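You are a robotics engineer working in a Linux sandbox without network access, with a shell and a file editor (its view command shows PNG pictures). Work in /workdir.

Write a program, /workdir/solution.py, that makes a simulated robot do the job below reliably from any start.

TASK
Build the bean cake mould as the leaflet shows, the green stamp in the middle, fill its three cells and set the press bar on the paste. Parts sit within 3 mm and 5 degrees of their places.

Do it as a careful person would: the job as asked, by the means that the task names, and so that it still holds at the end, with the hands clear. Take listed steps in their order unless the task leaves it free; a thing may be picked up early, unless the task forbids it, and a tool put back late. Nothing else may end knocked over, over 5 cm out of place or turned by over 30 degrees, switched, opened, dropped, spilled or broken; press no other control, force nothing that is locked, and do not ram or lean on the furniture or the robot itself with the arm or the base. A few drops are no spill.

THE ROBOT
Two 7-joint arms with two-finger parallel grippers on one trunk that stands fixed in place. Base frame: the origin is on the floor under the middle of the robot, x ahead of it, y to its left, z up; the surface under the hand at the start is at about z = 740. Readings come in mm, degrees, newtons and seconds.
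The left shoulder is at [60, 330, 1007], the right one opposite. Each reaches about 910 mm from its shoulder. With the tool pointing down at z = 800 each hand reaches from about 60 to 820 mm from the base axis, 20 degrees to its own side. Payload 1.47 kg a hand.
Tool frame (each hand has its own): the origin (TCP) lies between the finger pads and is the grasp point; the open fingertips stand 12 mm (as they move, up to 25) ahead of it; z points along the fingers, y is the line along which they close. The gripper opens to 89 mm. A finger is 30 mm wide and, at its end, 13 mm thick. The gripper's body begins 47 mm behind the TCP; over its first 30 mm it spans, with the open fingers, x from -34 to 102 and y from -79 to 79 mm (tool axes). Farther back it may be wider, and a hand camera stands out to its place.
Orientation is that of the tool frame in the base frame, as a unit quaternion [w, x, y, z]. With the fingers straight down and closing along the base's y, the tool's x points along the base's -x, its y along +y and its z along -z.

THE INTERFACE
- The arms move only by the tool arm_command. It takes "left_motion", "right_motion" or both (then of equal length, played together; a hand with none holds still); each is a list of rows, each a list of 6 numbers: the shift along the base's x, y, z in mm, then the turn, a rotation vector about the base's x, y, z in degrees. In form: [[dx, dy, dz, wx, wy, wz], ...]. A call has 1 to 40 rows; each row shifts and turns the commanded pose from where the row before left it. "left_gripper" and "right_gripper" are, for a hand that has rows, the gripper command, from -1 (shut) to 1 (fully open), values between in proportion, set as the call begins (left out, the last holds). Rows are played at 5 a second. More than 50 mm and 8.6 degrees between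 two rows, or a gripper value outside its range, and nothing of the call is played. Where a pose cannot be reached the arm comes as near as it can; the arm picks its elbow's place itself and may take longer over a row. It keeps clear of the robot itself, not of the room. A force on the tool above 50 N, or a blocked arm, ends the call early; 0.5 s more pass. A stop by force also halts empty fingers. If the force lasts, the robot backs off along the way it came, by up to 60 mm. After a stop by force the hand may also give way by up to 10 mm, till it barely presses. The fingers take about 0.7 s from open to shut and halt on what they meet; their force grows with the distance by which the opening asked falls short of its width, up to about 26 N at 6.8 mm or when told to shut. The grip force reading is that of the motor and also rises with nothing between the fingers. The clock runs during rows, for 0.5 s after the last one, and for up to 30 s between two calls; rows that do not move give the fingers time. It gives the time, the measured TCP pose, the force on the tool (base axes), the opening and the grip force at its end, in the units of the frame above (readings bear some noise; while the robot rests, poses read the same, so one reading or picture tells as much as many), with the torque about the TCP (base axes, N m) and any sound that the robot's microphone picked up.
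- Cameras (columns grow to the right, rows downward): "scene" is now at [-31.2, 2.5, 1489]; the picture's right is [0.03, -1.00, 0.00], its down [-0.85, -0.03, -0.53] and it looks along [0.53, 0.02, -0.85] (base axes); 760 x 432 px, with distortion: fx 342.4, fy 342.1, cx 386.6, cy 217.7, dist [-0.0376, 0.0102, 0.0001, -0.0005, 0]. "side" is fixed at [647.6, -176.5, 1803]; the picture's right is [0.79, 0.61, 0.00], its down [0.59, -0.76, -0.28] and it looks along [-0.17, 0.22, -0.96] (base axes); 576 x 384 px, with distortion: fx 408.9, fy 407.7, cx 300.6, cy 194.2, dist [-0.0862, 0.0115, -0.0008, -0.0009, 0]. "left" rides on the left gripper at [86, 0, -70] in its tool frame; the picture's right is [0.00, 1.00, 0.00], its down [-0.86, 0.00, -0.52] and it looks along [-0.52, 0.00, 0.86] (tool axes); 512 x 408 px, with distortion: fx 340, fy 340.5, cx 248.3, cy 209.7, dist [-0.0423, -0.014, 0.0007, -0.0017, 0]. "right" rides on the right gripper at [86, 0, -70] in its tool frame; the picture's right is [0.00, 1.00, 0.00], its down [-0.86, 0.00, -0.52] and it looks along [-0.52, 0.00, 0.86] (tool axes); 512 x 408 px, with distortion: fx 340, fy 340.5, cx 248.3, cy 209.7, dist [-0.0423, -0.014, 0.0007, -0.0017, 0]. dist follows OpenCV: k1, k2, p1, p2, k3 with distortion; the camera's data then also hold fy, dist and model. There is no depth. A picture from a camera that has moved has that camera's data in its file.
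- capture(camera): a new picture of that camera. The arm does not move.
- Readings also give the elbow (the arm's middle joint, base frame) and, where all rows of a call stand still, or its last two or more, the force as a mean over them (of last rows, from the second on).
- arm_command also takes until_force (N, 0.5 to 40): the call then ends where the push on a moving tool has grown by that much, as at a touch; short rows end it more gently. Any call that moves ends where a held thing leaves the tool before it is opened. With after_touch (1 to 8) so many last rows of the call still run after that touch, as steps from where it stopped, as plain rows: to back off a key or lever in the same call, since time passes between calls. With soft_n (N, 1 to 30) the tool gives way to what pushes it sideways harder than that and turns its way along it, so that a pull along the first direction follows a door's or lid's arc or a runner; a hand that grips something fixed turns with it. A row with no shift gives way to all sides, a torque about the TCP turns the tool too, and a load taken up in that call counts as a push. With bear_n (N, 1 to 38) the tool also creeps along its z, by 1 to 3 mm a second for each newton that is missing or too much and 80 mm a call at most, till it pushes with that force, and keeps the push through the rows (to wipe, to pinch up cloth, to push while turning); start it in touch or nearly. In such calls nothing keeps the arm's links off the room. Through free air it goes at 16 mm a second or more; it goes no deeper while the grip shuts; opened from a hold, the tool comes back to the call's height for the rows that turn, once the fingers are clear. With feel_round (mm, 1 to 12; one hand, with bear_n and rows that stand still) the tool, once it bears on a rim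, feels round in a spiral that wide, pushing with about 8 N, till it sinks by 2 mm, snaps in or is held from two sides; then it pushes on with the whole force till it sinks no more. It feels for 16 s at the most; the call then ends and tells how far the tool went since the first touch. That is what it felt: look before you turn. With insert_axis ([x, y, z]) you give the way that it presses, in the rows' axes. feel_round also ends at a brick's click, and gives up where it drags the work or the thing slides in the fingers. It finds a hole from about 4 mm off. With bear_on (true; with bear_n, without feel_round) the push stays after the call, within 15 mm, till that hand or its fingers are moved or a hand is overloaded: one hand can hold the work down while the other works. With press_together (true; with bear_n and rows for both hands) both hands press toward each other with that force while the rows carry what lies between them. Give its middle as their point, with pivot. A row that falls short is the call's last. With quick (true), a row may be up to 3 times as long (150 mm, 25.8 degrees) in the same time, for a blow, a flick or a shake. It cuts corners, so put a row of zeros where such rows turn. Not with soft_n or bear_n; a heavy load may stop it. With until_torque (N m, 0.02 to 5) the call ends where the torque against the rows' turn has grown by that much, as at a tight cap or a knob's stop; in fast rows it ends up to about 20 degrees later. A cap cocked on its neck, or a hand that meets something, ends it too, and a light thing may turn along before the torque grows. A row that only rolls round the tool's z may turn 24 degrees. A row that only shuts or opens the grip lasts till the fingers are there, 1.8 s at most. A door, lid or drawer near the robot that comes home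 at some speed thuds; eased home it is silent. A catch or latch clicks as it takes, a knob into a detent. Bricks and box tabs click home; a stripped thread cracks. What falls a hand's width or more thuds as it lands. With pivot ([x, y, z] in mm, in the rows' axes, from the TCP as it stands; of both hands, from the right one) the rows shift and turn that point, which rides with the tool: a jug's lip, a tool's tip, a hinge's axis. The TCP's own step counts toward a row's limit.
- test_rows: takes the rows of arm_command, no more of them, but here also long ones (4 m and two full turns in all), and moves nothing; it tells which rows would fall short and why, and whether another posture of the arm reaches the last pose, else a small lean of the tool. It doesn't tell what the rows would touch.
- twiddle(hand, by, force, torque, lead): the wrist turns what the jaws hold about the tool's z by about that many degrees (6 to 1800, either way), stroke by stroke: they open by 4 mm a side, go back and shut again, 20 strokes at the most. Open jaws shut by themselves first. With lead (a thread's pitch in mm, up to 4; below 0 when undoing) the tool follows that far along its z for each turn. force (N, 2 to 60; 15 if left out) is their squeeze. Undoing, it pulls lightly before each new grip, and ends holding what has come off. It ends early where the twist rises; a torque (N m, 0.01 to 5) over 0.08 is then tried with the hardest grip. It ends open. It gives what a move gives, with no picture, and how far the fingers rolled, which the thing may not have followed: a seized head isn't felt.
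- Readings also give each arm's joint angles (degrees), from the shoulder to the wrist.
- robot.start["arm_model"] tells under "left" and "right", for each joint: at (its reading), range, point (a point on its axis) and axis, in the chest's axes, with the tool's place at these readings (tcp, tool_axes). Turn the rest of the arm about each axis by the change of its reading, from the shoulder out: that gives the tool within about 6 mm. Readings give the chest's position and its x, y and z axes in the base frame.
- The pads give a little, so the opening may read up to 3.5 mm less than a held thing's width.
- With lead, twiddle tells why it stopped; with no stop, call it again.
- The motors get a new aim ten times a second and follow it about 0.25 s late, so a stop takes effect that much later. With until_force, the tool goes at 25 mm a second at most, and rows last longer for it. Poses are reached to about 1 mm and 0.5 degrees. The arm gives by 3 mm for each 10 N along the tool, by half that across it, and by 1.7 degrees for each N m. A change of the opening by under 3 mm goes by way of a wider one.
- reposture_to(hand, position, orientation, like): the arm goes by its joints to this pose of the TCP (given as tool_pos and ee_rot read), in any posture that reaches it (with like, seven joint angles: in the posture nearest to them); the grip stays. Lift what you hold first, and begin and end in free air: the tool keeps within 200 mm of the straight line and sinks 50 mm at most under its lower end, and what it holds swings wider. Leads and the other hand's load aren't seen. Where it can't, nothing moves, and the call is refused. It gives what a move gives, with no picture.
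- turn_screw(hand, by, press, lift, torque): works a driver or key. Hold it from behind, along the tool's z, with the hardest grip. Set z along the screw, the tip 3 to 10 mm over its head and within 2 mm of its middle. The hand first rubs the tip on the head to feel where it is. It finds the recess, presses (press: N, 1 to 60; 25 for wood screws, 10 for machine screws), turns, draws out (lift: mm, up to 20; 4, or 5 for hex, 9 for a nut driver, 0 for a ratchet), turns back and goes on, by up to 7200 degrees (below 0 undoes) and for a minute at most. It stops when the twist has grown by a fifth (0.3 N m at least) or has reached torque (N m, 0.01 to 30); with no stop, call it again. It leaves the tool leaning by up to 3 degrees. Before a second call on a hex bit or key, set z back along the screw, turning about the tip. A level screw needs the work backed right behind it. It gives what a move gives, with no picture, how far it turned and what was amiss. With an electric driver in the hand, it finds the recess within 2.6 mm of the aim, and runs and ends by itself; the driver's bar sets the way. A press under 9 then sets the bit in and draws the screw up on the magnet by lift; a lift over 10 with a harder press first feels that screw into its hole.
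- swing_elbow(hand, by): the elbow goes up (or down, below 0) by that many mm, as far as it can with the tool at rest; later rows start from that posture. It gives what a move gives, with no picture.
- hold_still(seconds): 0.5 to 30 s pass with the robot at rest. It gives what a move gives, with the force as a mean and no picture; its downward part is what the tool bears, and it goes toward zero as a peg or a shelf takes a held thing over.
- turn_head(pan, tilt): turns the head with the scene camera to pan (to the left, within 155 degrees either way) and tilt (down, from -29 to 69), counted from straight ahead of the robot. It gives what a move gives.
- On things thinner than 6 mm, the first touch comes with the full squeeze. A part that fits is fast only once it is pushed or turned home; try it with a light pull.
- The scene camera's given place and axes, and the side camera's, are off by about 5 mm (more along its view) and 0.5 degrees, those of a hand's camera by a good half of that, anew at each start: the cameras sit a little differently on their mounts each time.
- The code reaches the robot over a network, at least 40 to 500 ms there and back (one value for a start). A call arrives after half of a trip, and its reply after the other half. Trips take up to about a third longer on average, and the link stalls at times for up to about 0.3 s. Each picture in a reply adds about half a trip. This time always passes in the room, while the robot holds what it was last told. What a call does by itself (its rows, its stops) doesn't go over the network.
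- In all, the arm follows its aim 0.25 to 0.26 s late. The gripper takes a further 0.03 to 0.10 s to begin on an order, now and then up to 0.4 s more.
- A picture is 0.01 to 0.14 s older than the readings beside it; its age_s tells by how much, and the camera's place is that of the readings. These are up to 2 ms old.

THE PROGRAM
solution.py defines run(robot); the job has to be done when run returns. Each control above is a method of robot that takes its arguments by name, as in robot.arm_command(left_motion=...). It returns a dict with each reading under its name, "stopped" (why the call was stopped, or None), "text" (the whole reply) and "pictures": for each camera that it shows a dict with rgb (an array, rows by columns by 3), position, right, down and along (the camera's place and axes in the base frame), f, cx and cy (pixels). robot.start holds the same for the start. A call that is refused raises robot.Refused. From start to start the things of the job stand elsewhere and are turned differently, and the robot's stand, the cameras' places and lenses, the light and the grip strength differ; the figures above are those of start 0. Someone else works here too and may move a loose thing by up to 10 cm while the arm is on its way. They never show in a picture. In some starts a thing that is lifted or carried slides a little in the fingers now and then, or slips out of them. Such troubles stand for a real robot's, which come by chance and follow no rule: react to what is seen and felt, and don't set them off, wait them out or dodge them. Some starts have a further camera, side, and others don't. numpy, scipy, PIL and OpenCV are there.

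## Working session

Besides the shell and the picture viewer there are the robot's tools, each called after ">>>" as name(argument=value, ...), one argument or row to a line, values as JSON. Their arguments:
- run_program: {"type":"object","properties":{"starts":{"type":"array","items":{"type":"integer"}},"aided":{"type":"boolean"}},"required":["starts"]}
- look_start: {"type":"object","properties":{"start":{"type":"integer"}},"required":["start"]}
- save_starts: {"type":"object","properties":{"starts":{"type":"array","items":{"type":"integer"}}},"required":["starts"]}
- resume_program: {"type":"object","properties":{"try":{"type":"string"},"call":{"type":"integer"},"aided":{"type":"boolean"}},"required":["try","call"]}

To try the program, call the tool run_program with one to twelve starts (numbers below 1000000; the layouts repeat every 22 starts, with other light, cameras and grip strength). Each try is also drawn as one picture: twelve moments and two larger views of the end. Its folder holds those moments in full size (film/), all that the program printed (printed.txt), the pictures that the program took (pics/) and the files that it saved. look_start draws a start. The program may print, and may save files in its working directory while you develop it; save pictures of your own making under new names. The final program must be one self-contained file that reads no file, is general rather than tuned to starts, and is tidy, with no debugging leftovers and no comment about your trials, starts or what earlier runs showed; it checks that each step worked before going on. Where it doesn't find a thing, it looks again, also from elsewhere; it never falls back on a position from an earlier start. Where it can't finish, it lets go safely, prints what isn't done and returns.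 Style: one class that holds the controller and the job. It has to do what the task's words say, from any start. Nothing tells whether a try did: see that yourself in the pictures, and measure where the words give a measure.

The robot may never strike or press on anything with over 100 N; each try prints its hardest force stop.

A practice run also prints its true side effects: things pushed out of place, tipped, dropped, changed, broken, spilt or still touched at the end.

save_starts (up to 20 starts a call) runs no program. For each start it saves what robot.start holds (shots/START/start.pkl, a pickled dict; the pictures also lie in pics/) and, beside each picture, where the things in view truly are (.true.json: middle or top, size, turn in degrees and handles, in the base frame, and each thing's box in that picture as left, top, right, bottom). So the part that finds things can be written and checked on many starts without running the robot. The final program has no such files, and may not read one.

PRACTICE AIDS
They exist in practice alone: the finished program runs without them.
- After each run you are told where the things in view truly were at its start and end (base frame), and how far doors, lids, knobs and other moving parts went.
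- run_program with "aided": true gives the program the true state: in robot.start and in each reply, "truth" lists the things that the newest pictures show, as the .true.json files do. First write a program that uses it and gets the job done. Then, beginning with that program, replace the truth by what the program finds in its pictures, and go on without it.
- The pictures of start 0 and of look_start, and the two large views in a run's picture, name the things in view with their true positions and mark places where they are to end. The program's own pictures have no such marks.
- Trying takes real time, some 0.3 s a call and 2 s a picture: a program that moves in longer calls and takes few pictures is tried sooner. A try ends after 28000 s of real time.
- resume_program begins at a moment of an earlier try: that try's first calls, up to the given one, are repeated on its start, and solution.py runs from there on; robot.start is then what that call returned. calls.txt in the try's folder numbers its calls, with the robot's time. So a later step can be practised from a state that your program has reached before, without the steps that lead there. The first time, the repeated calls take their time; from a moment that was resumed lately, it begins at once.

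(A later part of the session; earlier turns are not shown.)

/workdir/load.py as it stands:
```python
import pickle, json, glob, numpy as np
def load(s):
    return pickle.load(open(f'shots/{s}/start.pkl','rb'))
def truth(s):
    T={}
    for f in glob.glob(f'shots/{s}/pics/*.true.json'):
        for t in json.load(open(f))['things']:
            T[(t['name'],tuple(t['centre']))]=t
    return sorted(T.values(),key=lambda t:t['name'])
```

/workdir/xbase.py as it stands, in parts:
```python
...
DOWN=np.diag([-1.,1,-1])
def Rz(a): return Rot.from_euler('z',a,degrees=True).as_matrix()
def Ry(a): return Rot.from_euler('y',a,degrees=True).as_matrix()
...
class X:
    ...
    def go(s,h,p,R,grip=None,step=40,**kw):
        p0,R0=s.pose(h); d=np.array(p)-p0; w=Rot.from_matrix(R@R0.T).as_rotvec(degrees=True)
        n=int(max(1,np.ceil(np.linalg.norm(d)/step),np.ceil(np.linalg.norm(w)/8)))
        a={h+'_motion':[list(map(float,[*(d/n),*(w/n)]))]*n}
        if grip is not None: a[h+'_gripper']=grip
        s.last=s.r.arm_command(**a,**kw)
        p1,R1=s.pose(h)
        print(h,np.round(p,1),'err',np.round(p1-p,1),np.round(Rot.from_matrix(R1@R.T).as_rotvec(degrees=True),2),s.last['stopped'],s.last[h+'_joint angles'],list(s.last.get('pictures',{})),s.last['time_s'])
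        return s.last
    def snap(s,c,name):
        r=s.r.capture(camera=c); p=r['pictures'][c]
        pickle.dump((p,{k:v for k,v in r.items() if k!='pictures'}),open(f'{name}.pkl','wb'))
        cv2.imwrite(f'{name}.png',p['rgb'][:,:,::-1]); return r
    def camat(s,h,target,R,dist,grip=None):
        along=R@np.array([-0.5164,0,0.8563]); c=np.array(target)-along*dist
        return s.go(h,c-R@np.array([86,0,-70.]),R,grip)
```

```bash
cd /workdir; ls runs/003_start0 runs/003_start0/*/ | head -80 | tr '\n' ' '; head -c 900 runs/003_start0/printed.txt; echo; grep -n -A22 "^left \[ 363" runs/003_start0/printed.txt | cut -c1-200; head -5 runs/003_start0/calls.txt
```

```text
runs/003_start0: bar0.pkl bar0.png bar1.pkl bar1.png board0.pkl board0.png board1.pkl board1.png calls.txt film film.png leaf0.pkl leaf0.png leaf1.pkl leaf1.png leaf2.pkl leaf2.png leaf3.pkl leaf3.png leaf4.pkl leaf4.png leaf5.pkl leaf5.png paste.pkl paste.png pics printed.txt rail0.pkl rail0.png rail1.pkl rail1.png rail2.pkl rail2.png scene.pkl scene.png solution.py stamp0.pkl stamp0.png stamp1.pkl stamp1.png  runs/003_start0/film/: 00_0s.png 01_6s.png 02_13s.png 03_18s.png 04_24s.png 05_32s.png 06_32s.png 07_38s.png 08_44s.png 09_50s.png 10_51s.png 11_51s.png  runs/003_start0/pics/: 000_left.json 000_left.png 000_right.json 000_right.png 000_scene.json 000_scene.png 000_side.json 000_side.png 003_right.json 003_right.png 006_right.json 006_right.png 008_right.json 008_right.png 010_right.json 010_right.png 013_right.json 013_right.png 015_right.json 015_right.png 019_right.json 019_right.png 021_right.json [{'name': 'mould board', 'centre': [366.0, 19.0, 796.0], 'size': [290.0, 150.0, 112.0], 'yaw': -94.0, 'tilt': 0, 'foot_top_z': [740.0, 852.0]}, {'name': 'mould rail', 'centre': [420.0, 412.0,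 757.0], 'size': [216.0, 12.0, 35.0], 'yaw': 88.0, 'tilt': 0, 'foot_top_z': [740.0, 775.0]}, {'name': 'mould rail', 'centre': [355.0, 322.0, 757.0], 'size': [216.0, 12.0, 35.0], 'yaw': 81.0, 'tilt': 0, 'foot_top_z': [740.0, 775.0]}, {'name': 'cross slat', 'centre': [667.0, 394.0, 755.0], 'size': [110.0, 10.0, 30.0], 'yaw': -174.0, 'tilt': 0, 'foot_top_z': [740.0, 770.0]}, {'name': 'cross slat', 'centre': [546.0, 333.0, 755.0], 'size': [110.0, 10.0, 30.0], 'yaw': -146.0, 'tilt': 0, 'foot_top_z': [740.0, 770.0]}, {'name': 'cross slat', 'centre': [273.0, 323.0, 755.0], 'size': [110.0, 10.0, 30.0], 'yaw': 64.0, 'tilt': 0, 'foot_top_z': [740.0, 770.0]}, {'name': 'cross slat', 'centre': [451.0, 219.0, 755.
2:left [ 363  400 1050] err [-0.5 -0.4  0.1] [-0.23  0.   -0.11] None [47.1, -48.8, -40.2, 131.3, -28.9, 89.7, -162.0] [] 2.1
3-time_s: 2.1
4-left_tool_pos: [362.5, 399.6, 1050.1]
5-left_ee_rot: [0.0, 0.001, 1.0, -0.002]
6-left_wrist_force: [-0.2, -0.6, 0.5]
7-left_moment: [0.04, -0.01, -0.03]
8-left_opening: 88.8
9-left_grip_force: 0.1
10-left_joint angles: [47.1, -48.8, -40.2, 131.3, -28.9, 89.7, -162.0]
11-left_elbow: [-45.4, 495.3, 1230.9]
12-right_tool_pos: [443.5, -132.7, 1021.8]
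13-right_ee_rot: [0.0, 0.0, 1.0, 0.0]
14-right_wrist_force: [0.0, -0.4, -0.1]
15-right_moment: [-0.02, -0.03, -0.02]
16-right_opening: 89.2
17-right_grip_force: 0.1
18-right_joint angles: [54.7, -10.1, -25.4, 117.6, -4.5, 71.5, -148.9]
19-right_elbow: [74.1, -346.7, 1306.3]
20-left joints allow a turn about the tool's z of: [70.0, -360.0]
21-chest position: [0.1, -0.2, 1006.9]
22-chest axes: [[1.0, 0.0, 0.0], [0.0, 1.0, 0.0001], [0.0, -0.0001, 1.0]]
23-head pan, tilt: [2.0, 57.9]
24-right [ 580.3 -170.  1019. ] err [ 0.7 -0.8 -0.3] [ 0.14  0.2  -0.07] None [45.6, -7.3, -26.1, 128.4, -30.3, 27.9, -138.1] [] 4.0
1 2.1 s arm_command
2 4.0 s arm_command
3 4.3 s capture
4 6.0 s arm_command
5 6.4 s capture
```

```bash
cd /workdir; cat > mont.py <<'E'
import sys,cv2,numpy as np
def mont(out,files,cols=3,scale=1.0,rot=False):
    ims=[cv2.imread(f) if isinstance(f,str) else f for f in files]
    if rot: ims=[i[::-1,::-1].copy() for i in ims]
    h=max(i.shape[0] for i in ims);w=max(i.shape[1] for i in ims)
    ims=[cv2.copyMakeBorder(i,0,h-i.shape[0],0,w-i.shape[1],0) for i in ims]
    ims=[cv2.resize(i,None,fx=scale,fy=scale,interpolation=cv2.INTER_CUBIC if scale>1 else cv2.INTER_AREA) for i in ims]
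    while len(ims)%cols: ims.append(ims[0]*0)
    cv2.imwrite(out,np.vstack([np.hstack(ims[i:i+cols]) for i in range(0,len(ims),cols)]))
E
python3 -c "
from mont import *
d='runs/003_start0/'
mont('pics/a.png',[d+f'leaf{i}.png' for i in (2,1,0,3,4,5)],3,1.2,True)
mont('pics/b.png',[d+f'{i}.png' for i in 'bar0 bar1 board0 board1 stamp0 stamp1 rail0 rail1 rail2'.split()],3,1.2,True)
"
```

```text
(no output)
```

View /workdir/pics/a.png

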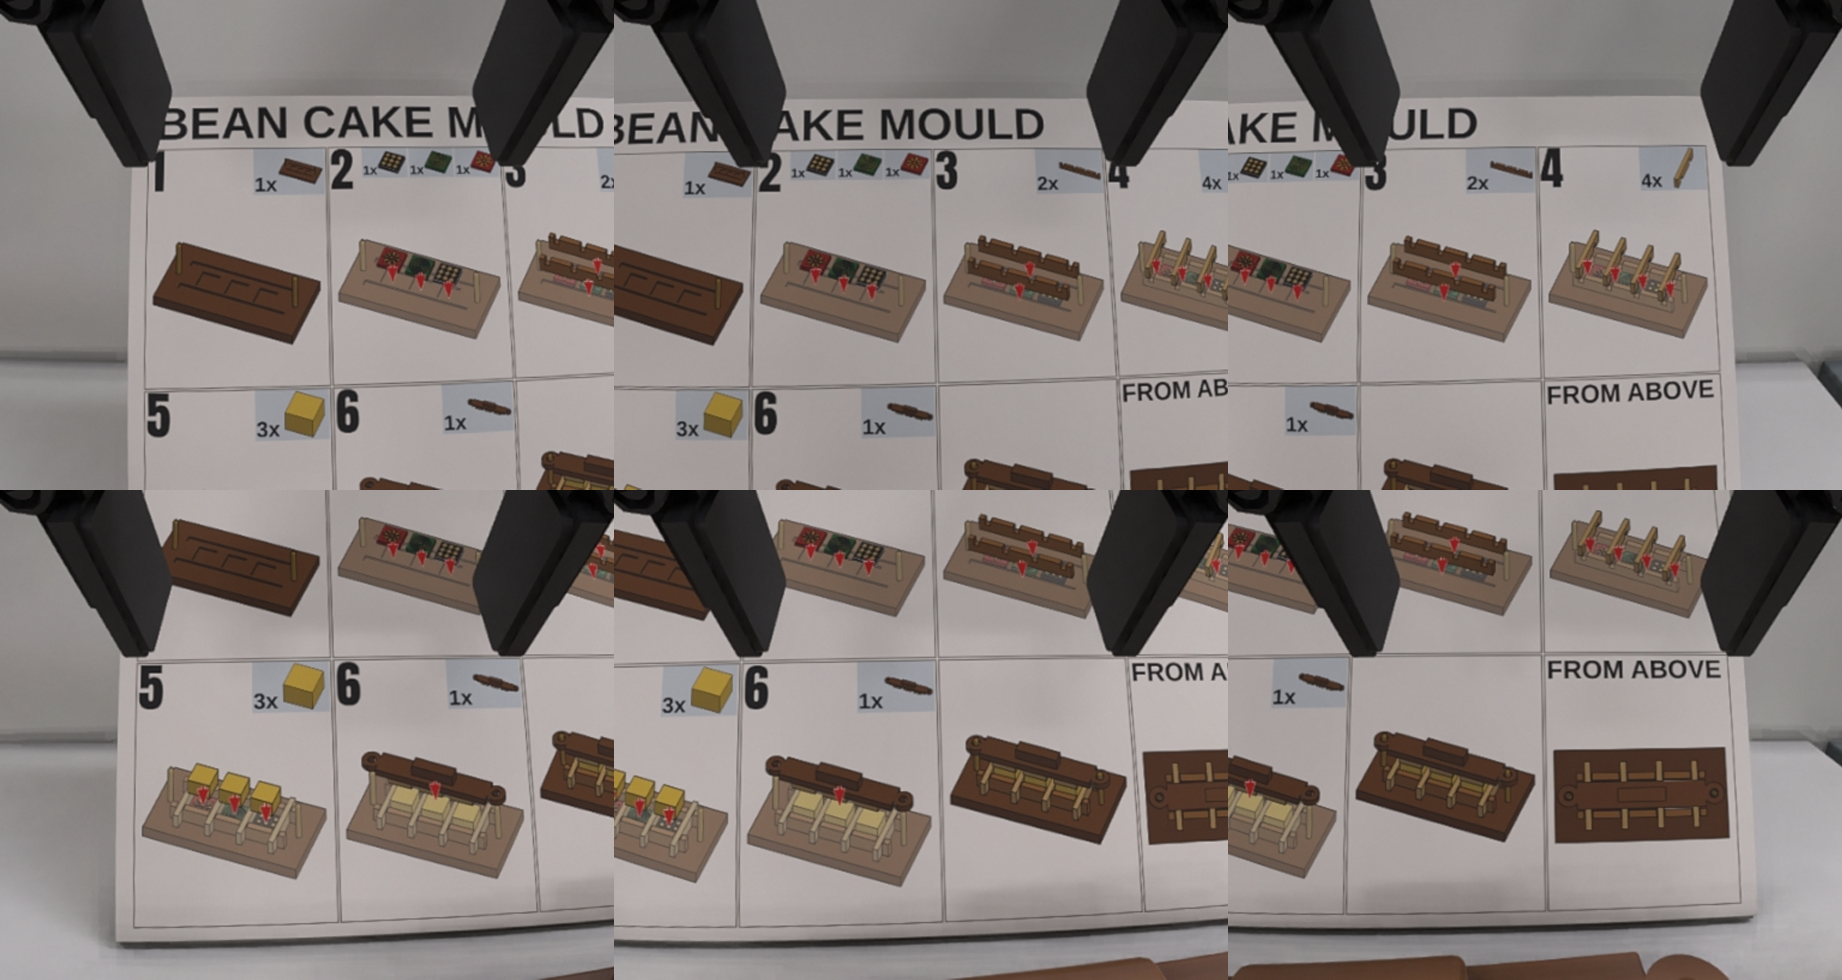

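View /workdir/pics/b.png

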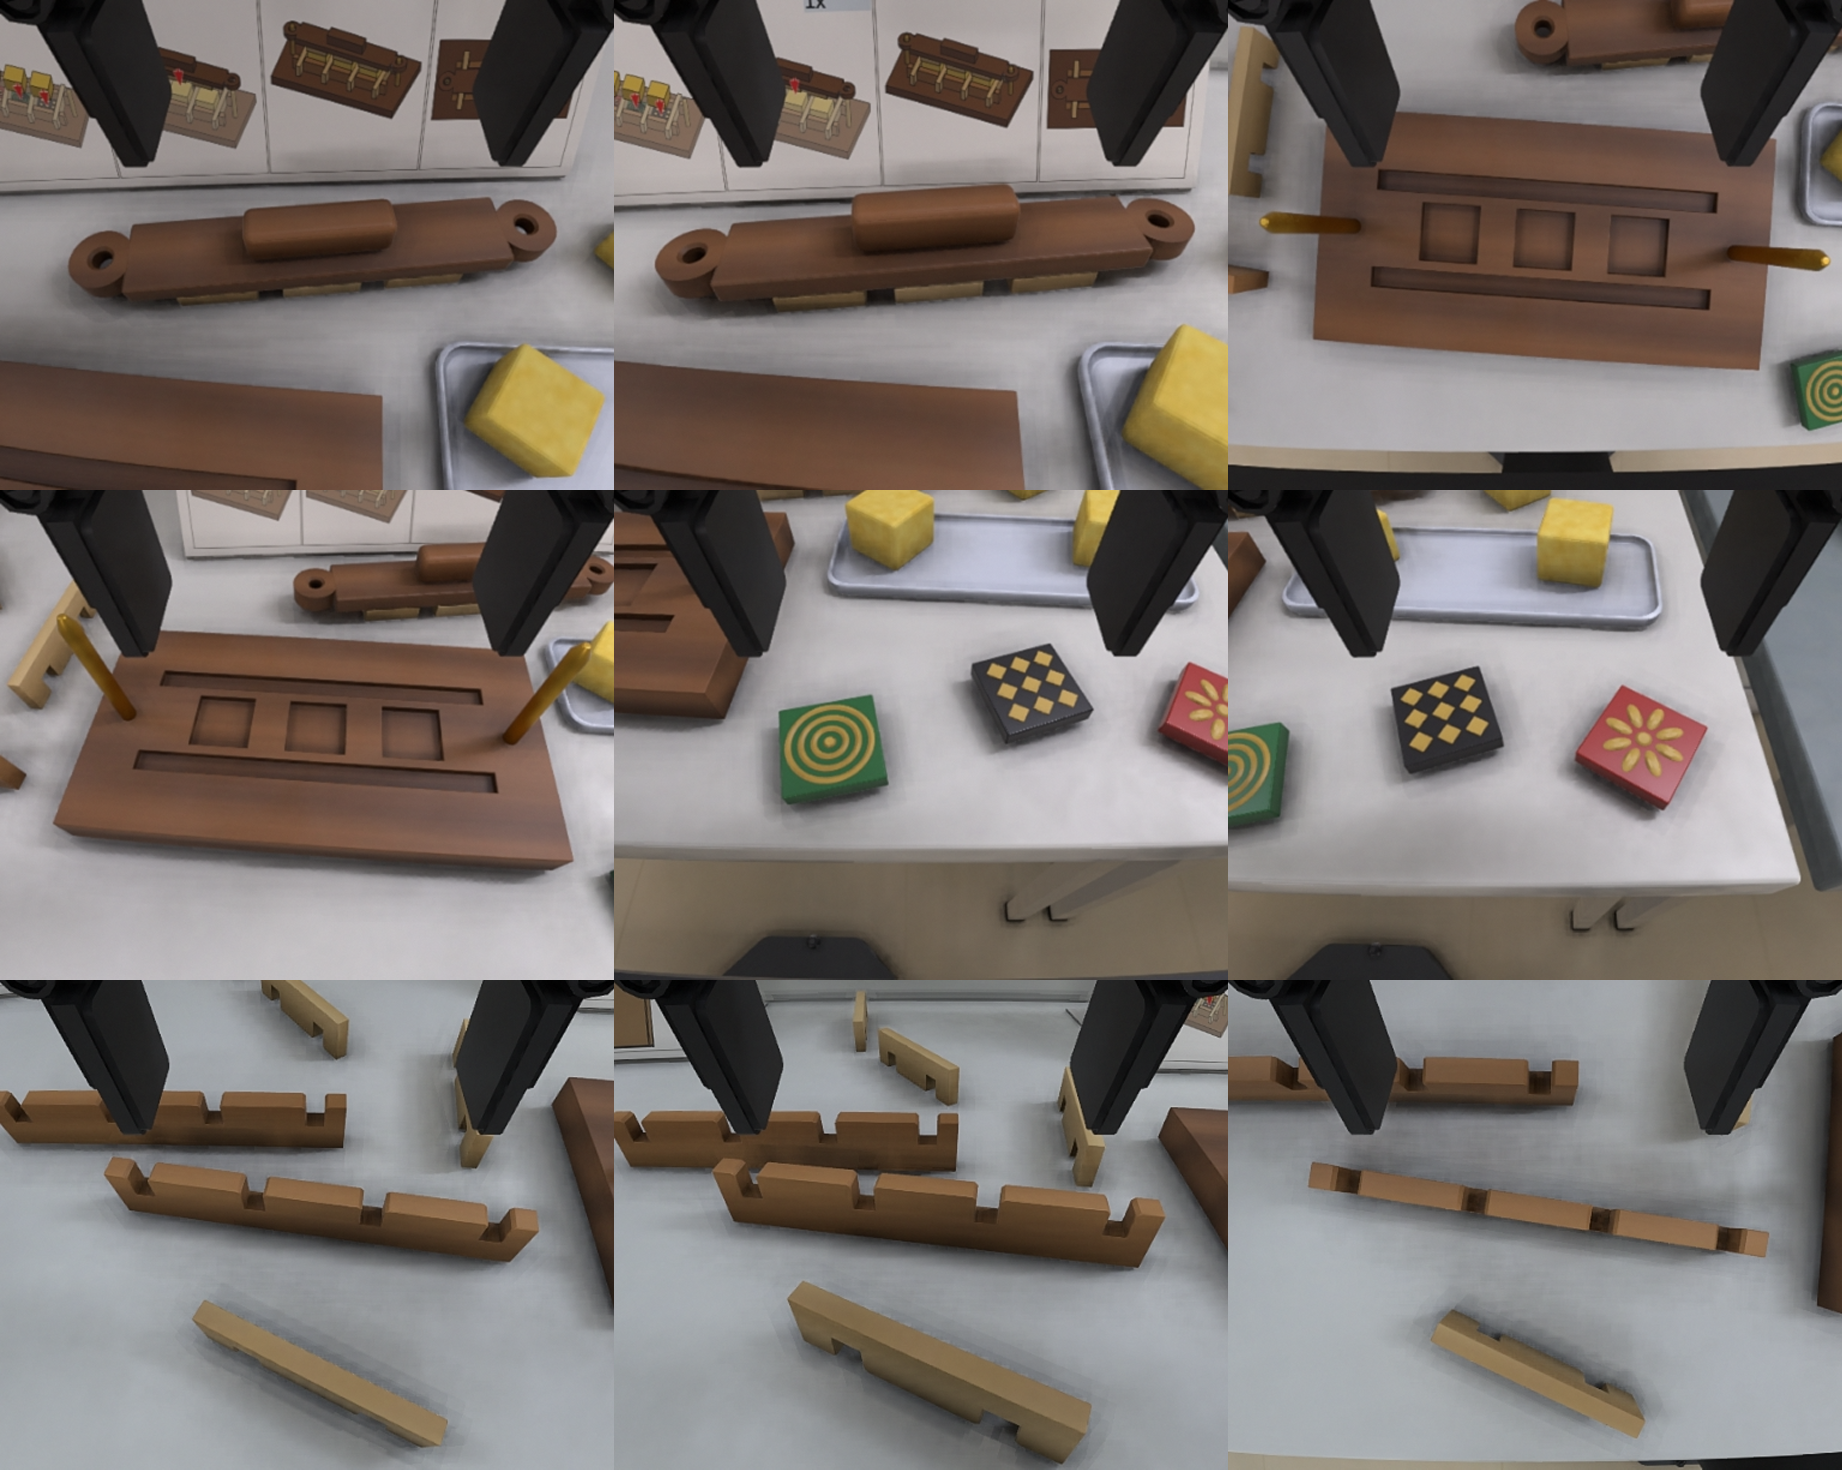

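```bash
cd /workdir; cat > chk.py <<'E'
import pickle,glob,numpy as np
from scipy.spatial.transform import Rotation as Rot
from load import *
np.set_printoptions(precision=2,suppress=True,linewidth=200)
def rel(p,r,h):
    q=r[h+'_ee_rot'];R=Rot.from_quat([*q[1:],q[0]]).as_matrix()
    C=np.array([p['right'],p['down'],p['along']]).T
    C0=np.array([[0,1,0],[-.8563,0,-.5165],[-.5165,0,.8563]]).T
    return R.T@(p['position']-r[h+'_tool_pos']),Rot.from_matrix(R.T@C@C0.T).as_rotvec(degrees=True)
for f in sorted(glob.glob('runs/003_start0/*.pkl')):
    p,r=pickle.load(open(f,'rb'))
    if 'scene' in f: continue
    h='left' if 'rail' in f else 'right'
    if h+'_ee_rot' not in r: print(r.keys()); break
    print(f[-10:],*rel(p,r,h))
for s in range(8):
    d=load(s)
    for h in ('left','right'):
        p=d['pictures'][h];print(s,h,*rel(p,d,h),p['f'],p['fy'],p['cx'],p['cy'],p['dist'].tolist())
E
python3 chk.py; grep -o "'name': 'mould board[^}]*}" runs/003_start0/printed.txt | head -1; cat runs/003_start0/pics/003_right.json
```

```text
dict_keys(['stopped', 'text', 'taken', 'truth'])
0 left [ 86.8   0.5 -68.7] [-0.05  0.    0.03] 340.0 340.5 248.3 209.7 [-0.0423, -0.014, 0.0007, -0.0017, 0.0]
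0 right [ 86.   -0.2 -69.1] [-0.04  0.01  0.02] 340.0 340.5 248.3 209.7 [-0.0423, -0.014, 0.0007, -0.0017, 0.0]
1 left [ 86.5   0.  -68.9] [ 0.01 -0.04 -0.03] 340.0 340.5 248.3 209.7 [-0.0423, -0.014, 0.0007, -0.0017, 0.0]
1 right [ 85.7  -0.2 -69.3] [-0.   -0.06 -0.04] 340.0 340.5 248.3 209.7 [-0.0423, -0.014, 0.0007, -0.0017, 0.0]
2 left [ 86.    0.6 -69.2] [ 0.07 -0.01  0.09] 340.0 340.5 248.3 209.7 [-0.0423, -0.014, 0.0007, -0.0017, 0.0]
2 right [ 86.4  -0.2 -69.5] [0.08 0.03 0.11] 340.0 340.5 248.3 209.7 [-0.0423, -0.014, 0.0007, -0.0017, 0.0]
3 left [ 86.2   0.6 -69.1] [-0.07 -0.1   0.04] 340.0 340.5 248.3 209.7 [-0.0423, -0.014, 0.0007, -0.0017, 0.0]
3 right [ 86.2  -0.1 -69.2] [-0.08 -0.1   0.03] 340.0 340.5 248.3 209.7 [-0.0423, -0.014, 0.0007, -0.0017, 0.0]
4 left [ 85.8   0.1 -69.2] [ 0.02  0.   -0.08] 340.0 340.5 248.3 209.7 [-0.0423, -0.014, 0.0007, -0.0017, 0.0]
4 right [ 86.7  -0.2 -69.2] [ 0.01  0.03 -0.07] 340.0 340.5 248.3 209.7 [-0.0423, -0.014, 0.0007, -0.0017, 0.0]
5 left [ 85.8  -0.1 -69. ] [-0.01 -0.03  0.06] 340.0 340.5 248.3 209.7 [-0.0423, -0.014, 0.0007, -0.0017, 0.0]
5 right [ 86.66  -0.07 -69.27] [-0.01  0.04 -0.01] 340.0 340.5 248.3 209.7 [-0.0423, -0.014, 0.0007, -0.0017, 0.0]
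6 left [ 86.1   0.4 -69. ] [-0.02 -0.03  0.04] 340.0 340.5 248.3 209.7 [-0.0423, -0.014, 0.0007, -0.0017, 0.0]
6 right [ 86.46  -0.37 -69.37] [-0.02 -0.01 -0.04] 340.0 340.5 248.3 209.7 [-0.0423, -0.014, 0.0007, -0.0017, 0.0]
7 left [ 86.6  -0.5 -68.8] [ 0.06 -0.09  0.1 ] 340.0 340.5 248.3 209.7 [-0.0423, -0.014, 0.0007, -0.0017, 0.0]
7 right [ 85.86   0.43 -69.57] [ 0.09 -0.06  0.04] 340.0 340.5 248.3 209.7 [-0.0423, -0.014, 0.0007, -0.0017, 0.0]
'name': 'mould board', 'centre': [366.0, 19.0, 796.0], 'size': [290.0, 150.0, 112.0], 'yaw': -94.0, 'tilt': 0, 'foot_top_z': [740.0, 852.0]}
{"position": [470.3, -171.1, 1025.8], "right": [0.0002, 1.0, 0.004], "down": [0.4065, -0.0038, 0.9136], "along": [0.9136, 0.0014, -0.4065], "f": 340.0, "cx": 248.3, "cy": 209.7, "fy": 340.5, "dist": [-0.0423, -0.014, 0.0007, -0.0017, 0], "model": "radial", "age_s": 0.021}
```

```bash
cd /workdir; python3 -c "
from mont import *
d='runs/003_start0/'
def c(n,x,y,w=150,h=100):
    i=cv2.imread(d+n+'.png')[::-1,::-1]; return cv2.resize(i[y:y+h,x:x+w],None,fx=4,fy=4,interpolation=cv2.INTER_NEAREST)
mont('pics/a.png',[c('rail1',350,150),c('stamp0',110,165),c('board1',30,100),c('bar1',20,170),c('board0',130,130),c('rail1',270,310,150,98)],3)
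"
```

```text
(no output)
```

View /workdir/pics/a.png

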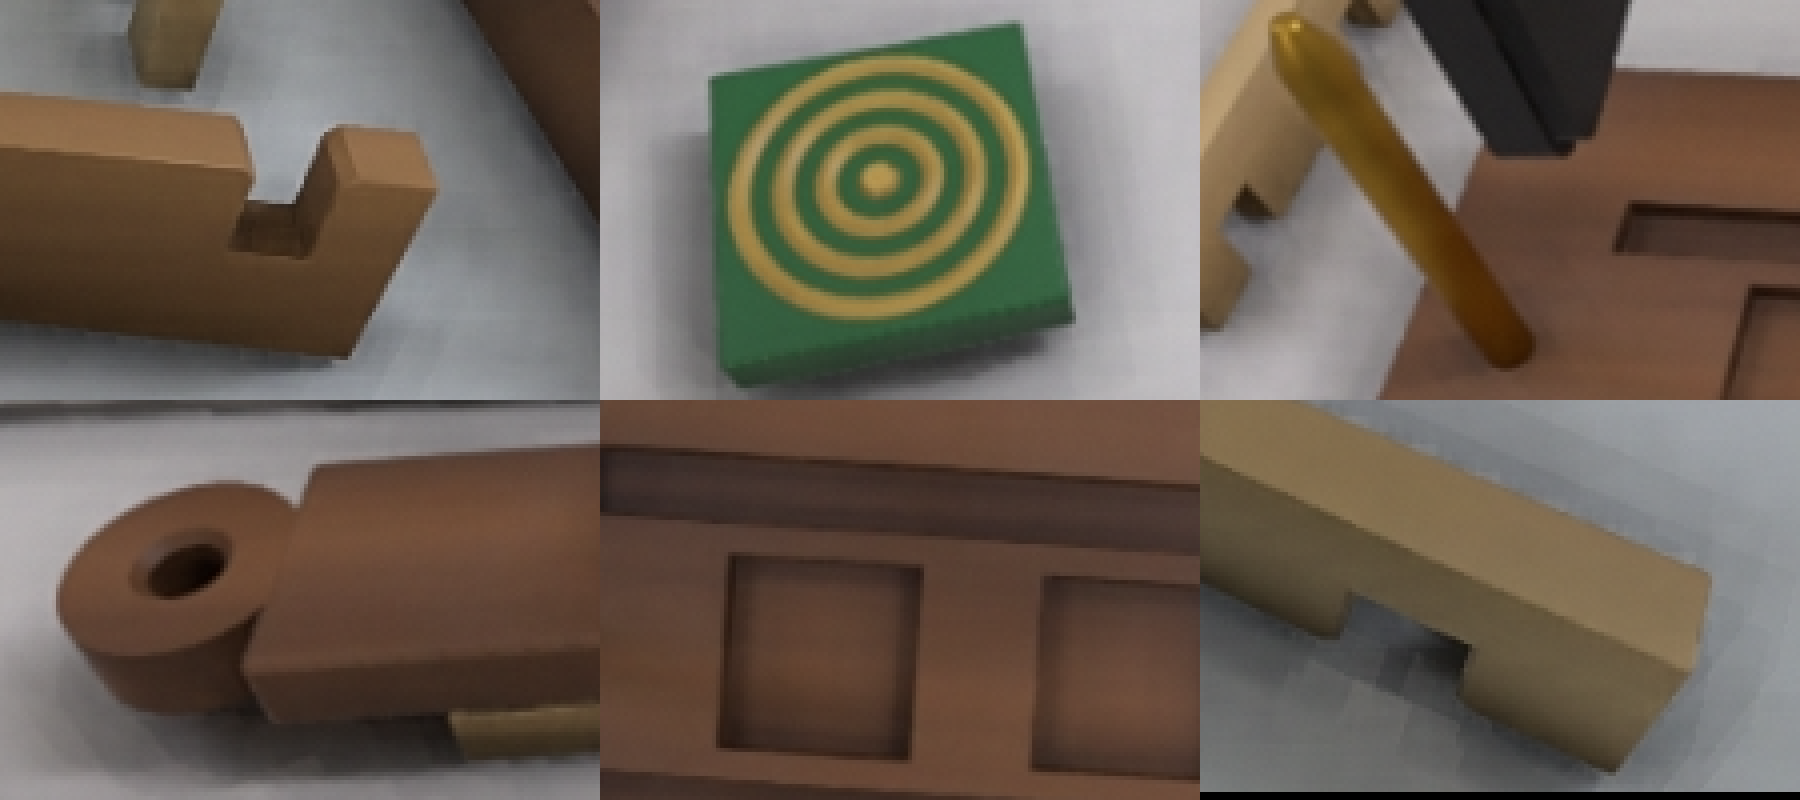

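```bash
cd /workdir; python3 - <<'E'
s=open('xbase.py').read()
s=s.replace("{k:v for k,v in r.items() if k!='pictures'}","{k:v for k,v in s.last.items() if k!='pictures'}")
s=s.replace(",list(s.last.get('pictures',{})),s.last['time_s'])",")")
open('xbase.py','w').write(s)
E
cat xbase.py > solution.py; cat >> solution.py <<'E'
def run(robot):
    x=X(robot)
    T=robot.start['truth']
    g=lambda n:[t for t in T if t['name']==n]
    B=np.array([521,24,762.])
    r=robot.test_rows(left_motion=[[0,0,-200,0,0,0],[300,0,0,0,0,0],[200,0,0,0,0,0]]);print(r)
    r=robot.test_rows(left_motion=[[0,0,0,0,0,-120]]);print(r)
    r=robot.test_rows(left_motion=[[0,0,0,0,0,120]]);print(r)
    for h,o,sg in (('right','left',-1),('left','right',1)):
        x.go(o,[400,-sg*400,1050],DOWN)
        for i,(yaw,tilt,dist) in enumerate([(-50,0,280),(0,0,280),(0,25,280),(0,-15,260),(45,0,300),(90,0,280),(90,25,300),(135,10,300),(170,10,280),(90,0,400)]):
            x.camat(h,B,Rz(sg*yaw)@Ry(tilt)@DOWN,dist); x.snap(h,f'B{h}{i}')
        x.go(h,[400,sg*250,1000],DOWN)
        names={'right':['ring stamp','bean paste block','press bar'],'left':['mould rail','cross slat']}[h]
        for n in names:
            t=min(g(n),key=lambda t:t['centre'][0]); print(t)
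            d=230 if n in('press bar','mould rail') else 190
            for i,(yaw,tilt) in enumerate([(0,0),(0,-20),(0,20),(-40,-10),(50,-10),(90,-10)]):
                x.camat(h,t['centre'],Rz(sg*yaw)@Ry(tilt)@DOWN,d+(30 if n=='press bar' else 0)); x.snap(h,f'{n.split()[-1]}{i}')
            x.go(h,[450,sg*250,950],DOWN)
    # look at the right gripper from the left camera
    x.go('right',[450,-100,1000],DOWN)
    x.go('left',[450,300,1020],Rz(90)@DOWN)
    x.go('left',[450,250,1020],Rz(90)@Ry(50)@DOWN)
E
python3 - <<'E'
s=open('/workdir/solution.py').read()
s=s[:s.index("    # look at the right")]+'''
    x.go('right',[520,-60,1000],Rz(-70)@DOWN)
    x.go('left',[400,330,1050],Rz(-30)@DOWN)
    R=Rz(-65)@Ry(-50)@DOWN
    x.camat('left',[520,-60,1030],R,260)
    for k,yaw in enumerate((-65,25)):
        for i,gr in enumerate((1,0.3,-0.3,-0.75,-1)):
            x.go('right',[520,-60,1000],Rz(yaw)@DOWN,grip=gr)
            x.last=robot.arm_command(right_motion=[[0]*6]*3,left_motion=[[0]*6]*3)
            print(gr,x.last['right_opening'],x.last['right_grip_force'])
            x.snap('left',f'grip{k}{i}')
            if k==0: x.snap('right',f'own{i}')
'''
open('/workdir/solution.py','w').write(s)
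E
```

```text
(no output)
```

>>> run_program(
  starts=[8],
  aided=true,
)

```text
start 8: the program ran to its end; ended at 162 s after 150 calls; force stops 0; side effects: none; picture: runs/004_start8/film.png
truly, at the start (base frame, mm): mould board middle [521.0, 24.0, 796.0], turned -92.0 degrees; mould rail middle [468.0, 313.0, 757.0], turned -103.0 degrees; mould rail middle [529.0, 378.0, 757.0], turned -94.0 degrees; cross slat middle [829.0, 399.0, 755.0], turned 171.0 degrees; cross slat middle [650.0, 383.0, 755.0], turned -104.0 degrees; cross slat middle [691.0, 174.0, 755.0], turned 172.0 degrees; cross slat middle [712.0, 246.0, 755.0], turned 179.0 degrees; flower stamp middle [483.0, -296.0, 748.0], turned -175.0 degrees; ring stamp middle [489.0, -192.0, 748.0], turned -14.0 degrees; lattice stamp middle [491.0, -376.0, 748.0], turned 176.0 degrees; bean paste block middle [705.0, -386.0, 757.0], turned 40.0 degrees; bean paste block middle [827.0, -259.0, 757.0], turned 25.0 degrees; bean paste block middle [742.0, -237.0, 757.0], turned -167.0 degrees; press bar middle [702.0, -1.0, 765.0], turned -95.0 degrees; paste tray middle [609.0, -270.0, 744.0], turned -90.0 degrees
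truly, at the end (base frame, mm): mould board middle [521.0, 24.0, 796.0], turned -92.0 degrees; mould rail middle [468.0, 313.0, 757.0], turned -103.0 degrees; mould rail middle [529.0, 378.0, 757.0], turned -94.0 degrees; cross slat middle [829.0, 399.0, 755.0], turned 171.0 degrees; cross slat middle [650.0, 383.0, 755.0], turned -104.0 degrees; cross slat middle [691.0, 174.0, 755.0], turned 172.0 degrees; cross slat middle [712.0, 246.0, 755.0], turned 179.0 degrees; flower stamp middle [483.0, -296.0, 748.0], turned -175.0 degrees; ring stamp middle [489.0, -192.0, 748.0], turned -14.0 degrees; lattice stamp middle [491.0, -376.0, 748.0], turned 176.0 degrees; bean paste block middle [705.0, -386.0, 757.0], turned 40.0 degrees; bean paste block middle [827.0, -259.0, 757.0], turned 25.0 degrees; bean paste block middle [742.0, -237.0, 757.0], turned -167.0 degrees; press bar middle [702.0, -1.0, 765.0], turned -95.0 degrees; paste tray middle [609.0, -270.0, 744.0], turned -90.0 degrees; leaflet middle [897.0, 30.0, 873.0], turned -91.0 degrees
10.0, 30.0], 'yaw': -104.0, 'tilt': 0, 'foot_top_z': [740.0, 770.0]}
left [637.9 383.  847.7] err [1.1 0.8 0.1] [ 0.34 -0.11  0.11] None [121.4, -88.3, -78.8, 92.9, -88.0, 101.2, -145.3]
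left [606.9 383.  838. ] err [-1.4 -0.1  0.3] [-0.38  0.08  0.17] None [101.5, -96.0, -80.6, 121.8, -103.4, 86.1, -137.9]
left [670.3 383.  846.3] err [-0.4  0.5 -0.4] [-0.23  0.17  0.04] None [151.7, -82.3, -86.1, 43.2, -81.5, 117.7, -162.9]
left [628.5 401.  844.2] err [13.7 -7.   2.3] [ 3.42  9.1  12.12] None [120.9, -89.4, -78.2, 90.7, -87.0, 101.0, -175.4]
left [632.  361.5 844.2] err [-0.2  0.8 -0.9] [0.1  0.03 0.41] None [120.0, -86.9, -80.8, 103.2, -95.1, 99.0, -87.3]
left [650.  355.  844.2] err [ 0.7 -0.6  0.7] [-0.01 -0.08 -0.01] None [129.6, -85.4, -81.3, 90.4, -93.0, 105.1, -50.8]
left [450 250 950] err [ 0.7  0.7 -0.3] [ 0.    0.   -0.34] None [116.9, -89.5, -60.0, 125.6, -71.0, 113.6, -113.7]
right [ 520  -60 1000] err [-0.2 -1.   0.2] [-0.09  0.07 -0.05] None [37.8, 11.2, -8.4, 97.7, 1.8, 71.3, -80.9]
left [ 400  330 1050] err [-1.2 -0.2 -0.3] [-0.22  0.06 -0.02] None [112.1, -89.3, -41.9, 121.0, -59.3, 128.9, -145.5]
left [ 457.5   74.1 1091.1] err [ 0.7 -1.3 -0.7] [ 0.37 -0.21  0.27] None [124.2, -101.3, -52.9, 134.7, -83.6, 75.7, -166.2]
right [ 520  -60 1000] err [-0.3  1.3  0.2] [-0.04  0.16  0.  ] None [37.5, 11.4, -7.7, 97.4, 1.6, 71.4, -85.6]
1 88.8 0.1
right [ 520  -60 1000] err [0.1 0.3 0. ] [-0.04  0.16  0.  ] None [37.4, 11.3, -7.8, 97.5, 1.6, 71.4, -85.7]
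0.3 58.0 0.0
right [ 520  -60 1000] err [0.  0.4 0. ] [-0.09 -0.35  0.  ] None [37.6, 11.0, -7.8, 98.1, 1.3, 70.7, -85.5]
-0.3 30.7 0.0
right [ 520  -60 1000] err [-0.7 -0.7  0.4] [ 0.25 -0.03  0.  ] None [37.3, 11.0, -7.8, 98.1, 1.8, 70.9, -85.9]
-0.75 10.9 0.1
right [ 520  -60 1000] err [0.4 0.4 0.2] [0.32 0.07 0.  ] None [37.3, 11.2, -7.7, 97.7, 1.8, 71.0, -85.9]
-1 0.0 22.9
right [ 520  -60 1000] err [0.9 0.3 0.3] [ 0.05 -0.22 -0.04] None [29.4, 11.2, 1.2, 97.6, -0.3, 71.0, -174.3]
1 88.8 0.0
right [ 520  -60 1000] err [-0.2  0.1  0.1] [ 0.05 -0.22  0.29] None [29.4, 11.0, 1.2, 98.0, -0.3, 70.9, -174.6]
0.3 58.0 0.1
right [ 520  -60 1000] err [-0.1  0.1 -0.6] [-0.55  0.35 -0.29] None [29.5, 11.6, 1.2, 97.1, -0.5, 71.8, -174.0]
-0.3 31.0 0.2
right [ 520  -60 1000] err [-0.1  0.   0.2] [ 0.05 -0.22  0.18] None [29.3, 11.0, 1.2, 97.9, -0.3, 70.9, -174.6]
-0.75 10.8 0.1
right [ 520  -60 1000] err [-0.1  0.   0.3] [ 0.05 -0.22  0.18] None [29.3, 11.0, 1.2, 97.9, -0.3, 70.9, -174.6]
-1 0.1 23.0
```

```bash
cd /workdir; head -3 runs/004_start8/printed.txt | cut -c1-900; grep -v name runs/004_start8/printed.txt | sed -n 4,60p | cut -c1-150 | awk 'NR%2==0'; python3 -c "
from mont import *
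d='runs/004_start8/'
mont('pics/a.png',[d+f'{n}.png' for n in 'grip00 grip02 grip04 grip10 grip12 grip13 own1 own2 own3'.split()],3,1,True)
"; sed -i 's#003_start0/\*#004_start8/B*#; s#.rail. in f#"left" in f#; s#range(8)#range(0)#' chk.py; python3 chk.py
```

```text
{'stopped': None, 'text': 'left hand would fall short: row 3 (row 3: the arm is stretched; short by 145.0 mm and 0.0 degrees; no clear posture reaches the last pose from here)', 'left hand would fall short': 'row 3 (row 3: the arm is stretched; short by 145.0 mm and 0.0 degrees; no clear posture reaches the last pose from here)', 'truth': [{'name': 'mould board', 'centre': [521.0, 24.0, 796.0], 'size': [290.0, 150.0, 112.0], 'yaw': -92.0, 'tilt': 0, 'foot_top_z': [740.0, 852.0]}, {'name': 'mould rail', 'centre': [468.0, 313.0, 757.0], 'size': [216.0, 12.0, 35.0], 'yaw': -103.0, 'tilt': 0, 'foot_top_z': [740.0, 775.0]}, {'name': 'mould rail', 'centre': [529.0, 378.0, 757.0], 'size': [216.0, 12.0, 35.0], 'yaw': -94.0, 'tilt': 0, 'foot_top_z': [740.0, 775.0]}, {'name': 'cross slat', 'centre': [829.0, 399.0, 755.0], 'size': [110.0, 10.0, 30.0], 'yaw': 171.0, 'tilt': 0, 'foot_top_z': [740.0, 
{'stopped': None, 'text': "left hand would fall short: row 1 (row 1: the arm would meet the robot's body; short by 0.0 mm and 33.0 degrees; another posture of the arm reaches the last pose)", 'left hand would fall short': "row 1 (row 1: the arm would meet the robot's body; short by 0.0 mm and 33.0 degrees; another posture of the arm reaches the last pose)", 'truth': [{'name': 'mould board', 'centre': [521.0, 24.0, 796.0], 'size': [290.0, 150.0, 112.0], 'yaw': -92.0, 'tilt': 0, 'foot_top_z': [740.0, 852.0]}, {'name': 'mould rail', 'centre': [468.0, 313.0, 757.0], 'size': [216.0, 12.0, 35.0], 'yaw': -103.0, 'tilt': 0, 'foot_top_z':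 [740.0, 775.0]}, {'name': 'mould rail', 'centre': [529.0, 378.0, 757.0], 'size': [216.0, 12.0, 35.0], 'yaw': -94.0, 'tilt': 0, 'foot_top_z': [740.0, 775.0]}, {'name': 'cross slat', 'centre': [829.0, 399.0, 755.0], 'size': [110.0, 10.0, 30.0], 'yaw': 171.0, 'tilt
{'stopped': None, 'text': 'every row is in reach', 'every row is in reach': '', 'truth': [{'name': 'mould board', 'centre': [521.0, 24.0, 796.0], 'size': [290.0, 150.0, 112.0], 'yaw': -92.0, 'tilt': 0, 'foot_top_z': [740.0, 852.0]}, {'name': 'mould rail', 'centre': [468.0, 313.0, 757.0], 'size': [216.0, 12.0, 35.0], 'yaw': -103.0, 'tilt': 0, 'foot_top_z': [740.0, 775.0]}, {'name': 'mould rail', 'centre': [529.0, 378.0, 757.0], 'size': [216.0, 12.0, 35.0], 'yaw': -94.0, 'tilt': 0, 'foot_top_z': [740.0, 775.0]}, {'name': 'cross slat', 'centre': [829.0, 399.0, 755.0], 'size': [110.0, 10.0, 30.0], 'yaw': 171.0, 'tilt': 0, 'foot_top_z': [740.0, 770.0]}, {'name': 'cross slat', 'centre': [650.0, 383.0, 755.0], 'size': [110.0, 10.0, 30.0], 'yaw': -104.0, 'tilt': 0, 'foot_top_z': [740.0, 770.0]}, {'name': 'cross slat', 'centre': [691.0, 174.0, 755.0], 'size': [110.0, 10.0, 30.0], 'yaw': 172.0, 't
right [434.9  24.  896.9] err [ 1.  -0.1  1.4] [-0.31 -0.06 -0.27] None [153.2, -54.4, -87.5, 118.0, -72.4, 76.3, -88.2]
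right [521.   82.6 931.8] err [-5.1 -1.5  1.1] [0.41 0.08 5.11] None [175.3, -67.3, -89.7, 77.8, -67.6, 94.6, -21.0]
right [546.  49. 958.] err [ 1.  -3.  -0.2] [-0.01  0.33 -0.5 ] None [162.5, -62.6, -88.6, 88.6, -67.0, 83.1, 27.5]
right [ 521.   144.6 1034.5] err [ 15.6 -61.9 -49.9] [  4.48  -3.98 -42.63] None [175.4, -61.7, -89.9, 74.8, -66.7, 93.0, 24.3]
right [ 476.9 -192.   840.7] err [ 2.  -2.7  2.1] [-0.34  0.46 -0.11] None [124.8, -97.7, -73.8, 125.3, -86.6, 108.2, -110.4]
right [ 509.3 -192.   839.3] err [ 0.8  1.8 -0.2] [-0.23  0.04  0.04] None [137.3, -91.6, -77.8, 99.1, -71.8, 112.8, -118.4]
right [ 471.  -170.5  837.2] err [-0.4 -0.6  2.1] [-0.01 -0.26 -0.13] None [128.2, -86.7, -78.2, 129.2, -88.3, 103.1, -53.1]
right [ 450 -250  950] err [ 0.8 -0.4 -0.2] [0.11 0.   0.34] None [118.9, -92.7, -58.5, 125.4, -72.8, 116.8, -112.7]
right [ 661.9 -386.   840. ] err [-0.7  2.4  0.4] [-0.02 -0.04  0.11] None [111.4, -99.1, -77.7, 109.5, -107.2, 88.8, -142.2]
right [ 683.5 -404.   846.2] err [15.7  6.5  1.3] [ -4.22  10.83 -19.72] None [134.3, -88.2, -77.8, 70.2, -90.5, 103.3, -175.1]
right [ 705.  -358.   846.2] err [0.1 1.1 0.4] [ 0.18 -0.07  0.09] None [139.9, -85.7, -81.2, 73.4, -96.8, 104.8, -58.0]
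right [653.7  -1.  917.6] err [ 0.7  0.  -1.7] [-0.34  0.34  0.11] None [35.7, 48.9, -13.3, 54.2, 10.1, 78.2, -155.3]
right [708.9  -1.  924.9] err [-42.3   0.4 -13.2] [  0.23 -15.87  -0.04] None [30.4, 64.5, -11.4, 26.0, 12.2, 93.6, -154.5]
right [654.4  55.7 906.9] err [1.3 1.6 1.5] [-0.23  0.11  0.09] None [30.6, 65.1, 23.8, 28.1, -31.5, 89.4, -88.4]
right [ 450 -250  950] err [-0.9 -0.6  1.1] [ 0.11 -0.34  0.11] None [-22.1, -15.4, 31.5, 133.3, 9.3, 59.8, -176.2]
left [483.3  68.9 931.8] err [ 1.  -1.   0.1] [ 0.19  0.42 -0.16] None [141.4, -32.1, -98.2, 111.6, -34.5, 67.9, -173.6]
left [539.6  24.  940.6] err [ 0.1  2.1 -0.5] [0.14 0.07 0.09] None [175.4, -63.0, -105.6, 56.9, -39.5, 108.7, -126.7]
left [472.3 -24.7 948.9] err [-0.8 -0.9 -0.5] [-0.15  0.06 -0.08] None [160.2, -43.1, -99.4, 98.5, -43.6, 77.3, -65.8]
left [521.   40.5 960.5] err [-1.1 -0.5  0.3] [ 0.35 -0.04 -0.16] None [131.1, -45.4, -91.3, 113.3, -31.6, 52.9, -40.5]
left [548.8  19.1 939.4] err [-1.1 -0.7  0. ] [-0.49  0.13 -0.07] None [163.1, -26.9, -120.7, 103.2, -33.0, 56.9, 44.6]
left [ 400  250 1000] err [ 1.1 -0.3 -0.2] [ 0.   -0.46  0.11] None [114.0, -85.0, -51.9, 128.5, -60.6, 115.1, -109.0]
left [393.8 313.  865.1] err [ 0.6 -0.9  0.3] [-0.06  0.08  0.34] None [78.1, -98.1, -70.7, 162.2, -91.3, 93.6, -121.4]
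left [426.4 347.9 876.3] err [-0.8 -0.6 -0.8] [-0.11 -0.35 -0.39] None [84.5, -100.5, -69.4, 145.3, -80.8, 100.1, -171.0]
left [468.  258.7 876.3] err [-0.1  0.3 -0. ] [-0.26 -0.01  0.08] None [114.2, -72.9, -76.6, 127.9, -72.7, 98.5, -26.1]
left [637.9 383.  847.7] err [1.1 0.8 0.1] [ 0.34 -0.11  0.11] None [121.4, -88.3, -78.8, 92.9, -88.0, 101.2, -145.3]
left [670.3 383.  846.3] err [-0.4  0.5 -0.4] [-0.23  0.17  0.04] None [151.7, -82.3, -86.1, 43.2, -81.5, 117.7, -162.9]
left [632.  361.5 844.2] err [-0.2  0.8 -0.9] [0.1  0.03 0.41] None [120.0, -86.9, -80.8, 103.2, -95.1, 99.0, -87.3]
left [450 250 950] err [ 0.7  0.7 -0.3] [ 0.    0.   -0.34] None [116.9, -89.5, -60.0, 125.6, -71.0, 113.6, -113.7]
Bleft0.pkl [ 86.38   0.18 -68.98] [-0.01 -0.06 -0.15]
Bleft1.pkl [ 86.75  -0.19 -69.4 ] [-0.09  0.08 -0.04]
Bleft2.pkl [ 86.2   -0.89 -69.09] [-0.05 -0.01 -0.07]
Bleft3.pkl [ 86.72  -0.22 -69.21] [-0.07  0.03  0.09]
Bleft4.pkl [ 86.73   0.37 -69.07] [-0.04 -0.13  0.03]
Bleft5.pkl [ 87.     0.85 -69.81] [-0.04 -0.15  0.02]
Bleft6.pkl [ 85.87   0.4  -69.63] [-0.   -0.03  0.01]
Bleft7.pkl [ 86.11   0.71 -69.01] [ 0.02 -0.1   0.05]
Bleft8.pkl [ 85.66   0.17 -69.14] [0.09 0.   0.08]
Bleft9.pkl [ 85.92   0.06 -68.88] [-0.01 -0.18 -0.02]
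right0.pkl [ 86.11  -0.37 -69.45] [-0.12 -0.04  0.01]
right1.pkl [ 86.11   0.8  -69.19] [ 0.04 -0.01  0.16]
right2.pkl [ 85.79   0.2  -69.42] [-0.04  0.04 -0.04]
right3.pkl [ 86.34   0.28 -69.01] [-0.02 -0.01 -0.  ]
right4.pkl [ 86.03   0.64 -69.23] [ 0.    0.03 -0.04]
right5.pkl [ 86.13  -0.05 -69.09] [-0.01 -0.04 -0.05]
right6.pkl [ 85.91   0.5  -69.37] [ 0.2  -0.09  0.17]
right7.pkl [ 86.8   -0.05 -69.49] [ 0.    0.03 -0.09]
right8.pkl [ 86.56  -0.12 -69.33] [ 0.11 -0.15  0.03]
right9.pkl [ 86.22   0.1  -69.71] [0.11 0.01 0.04]
```

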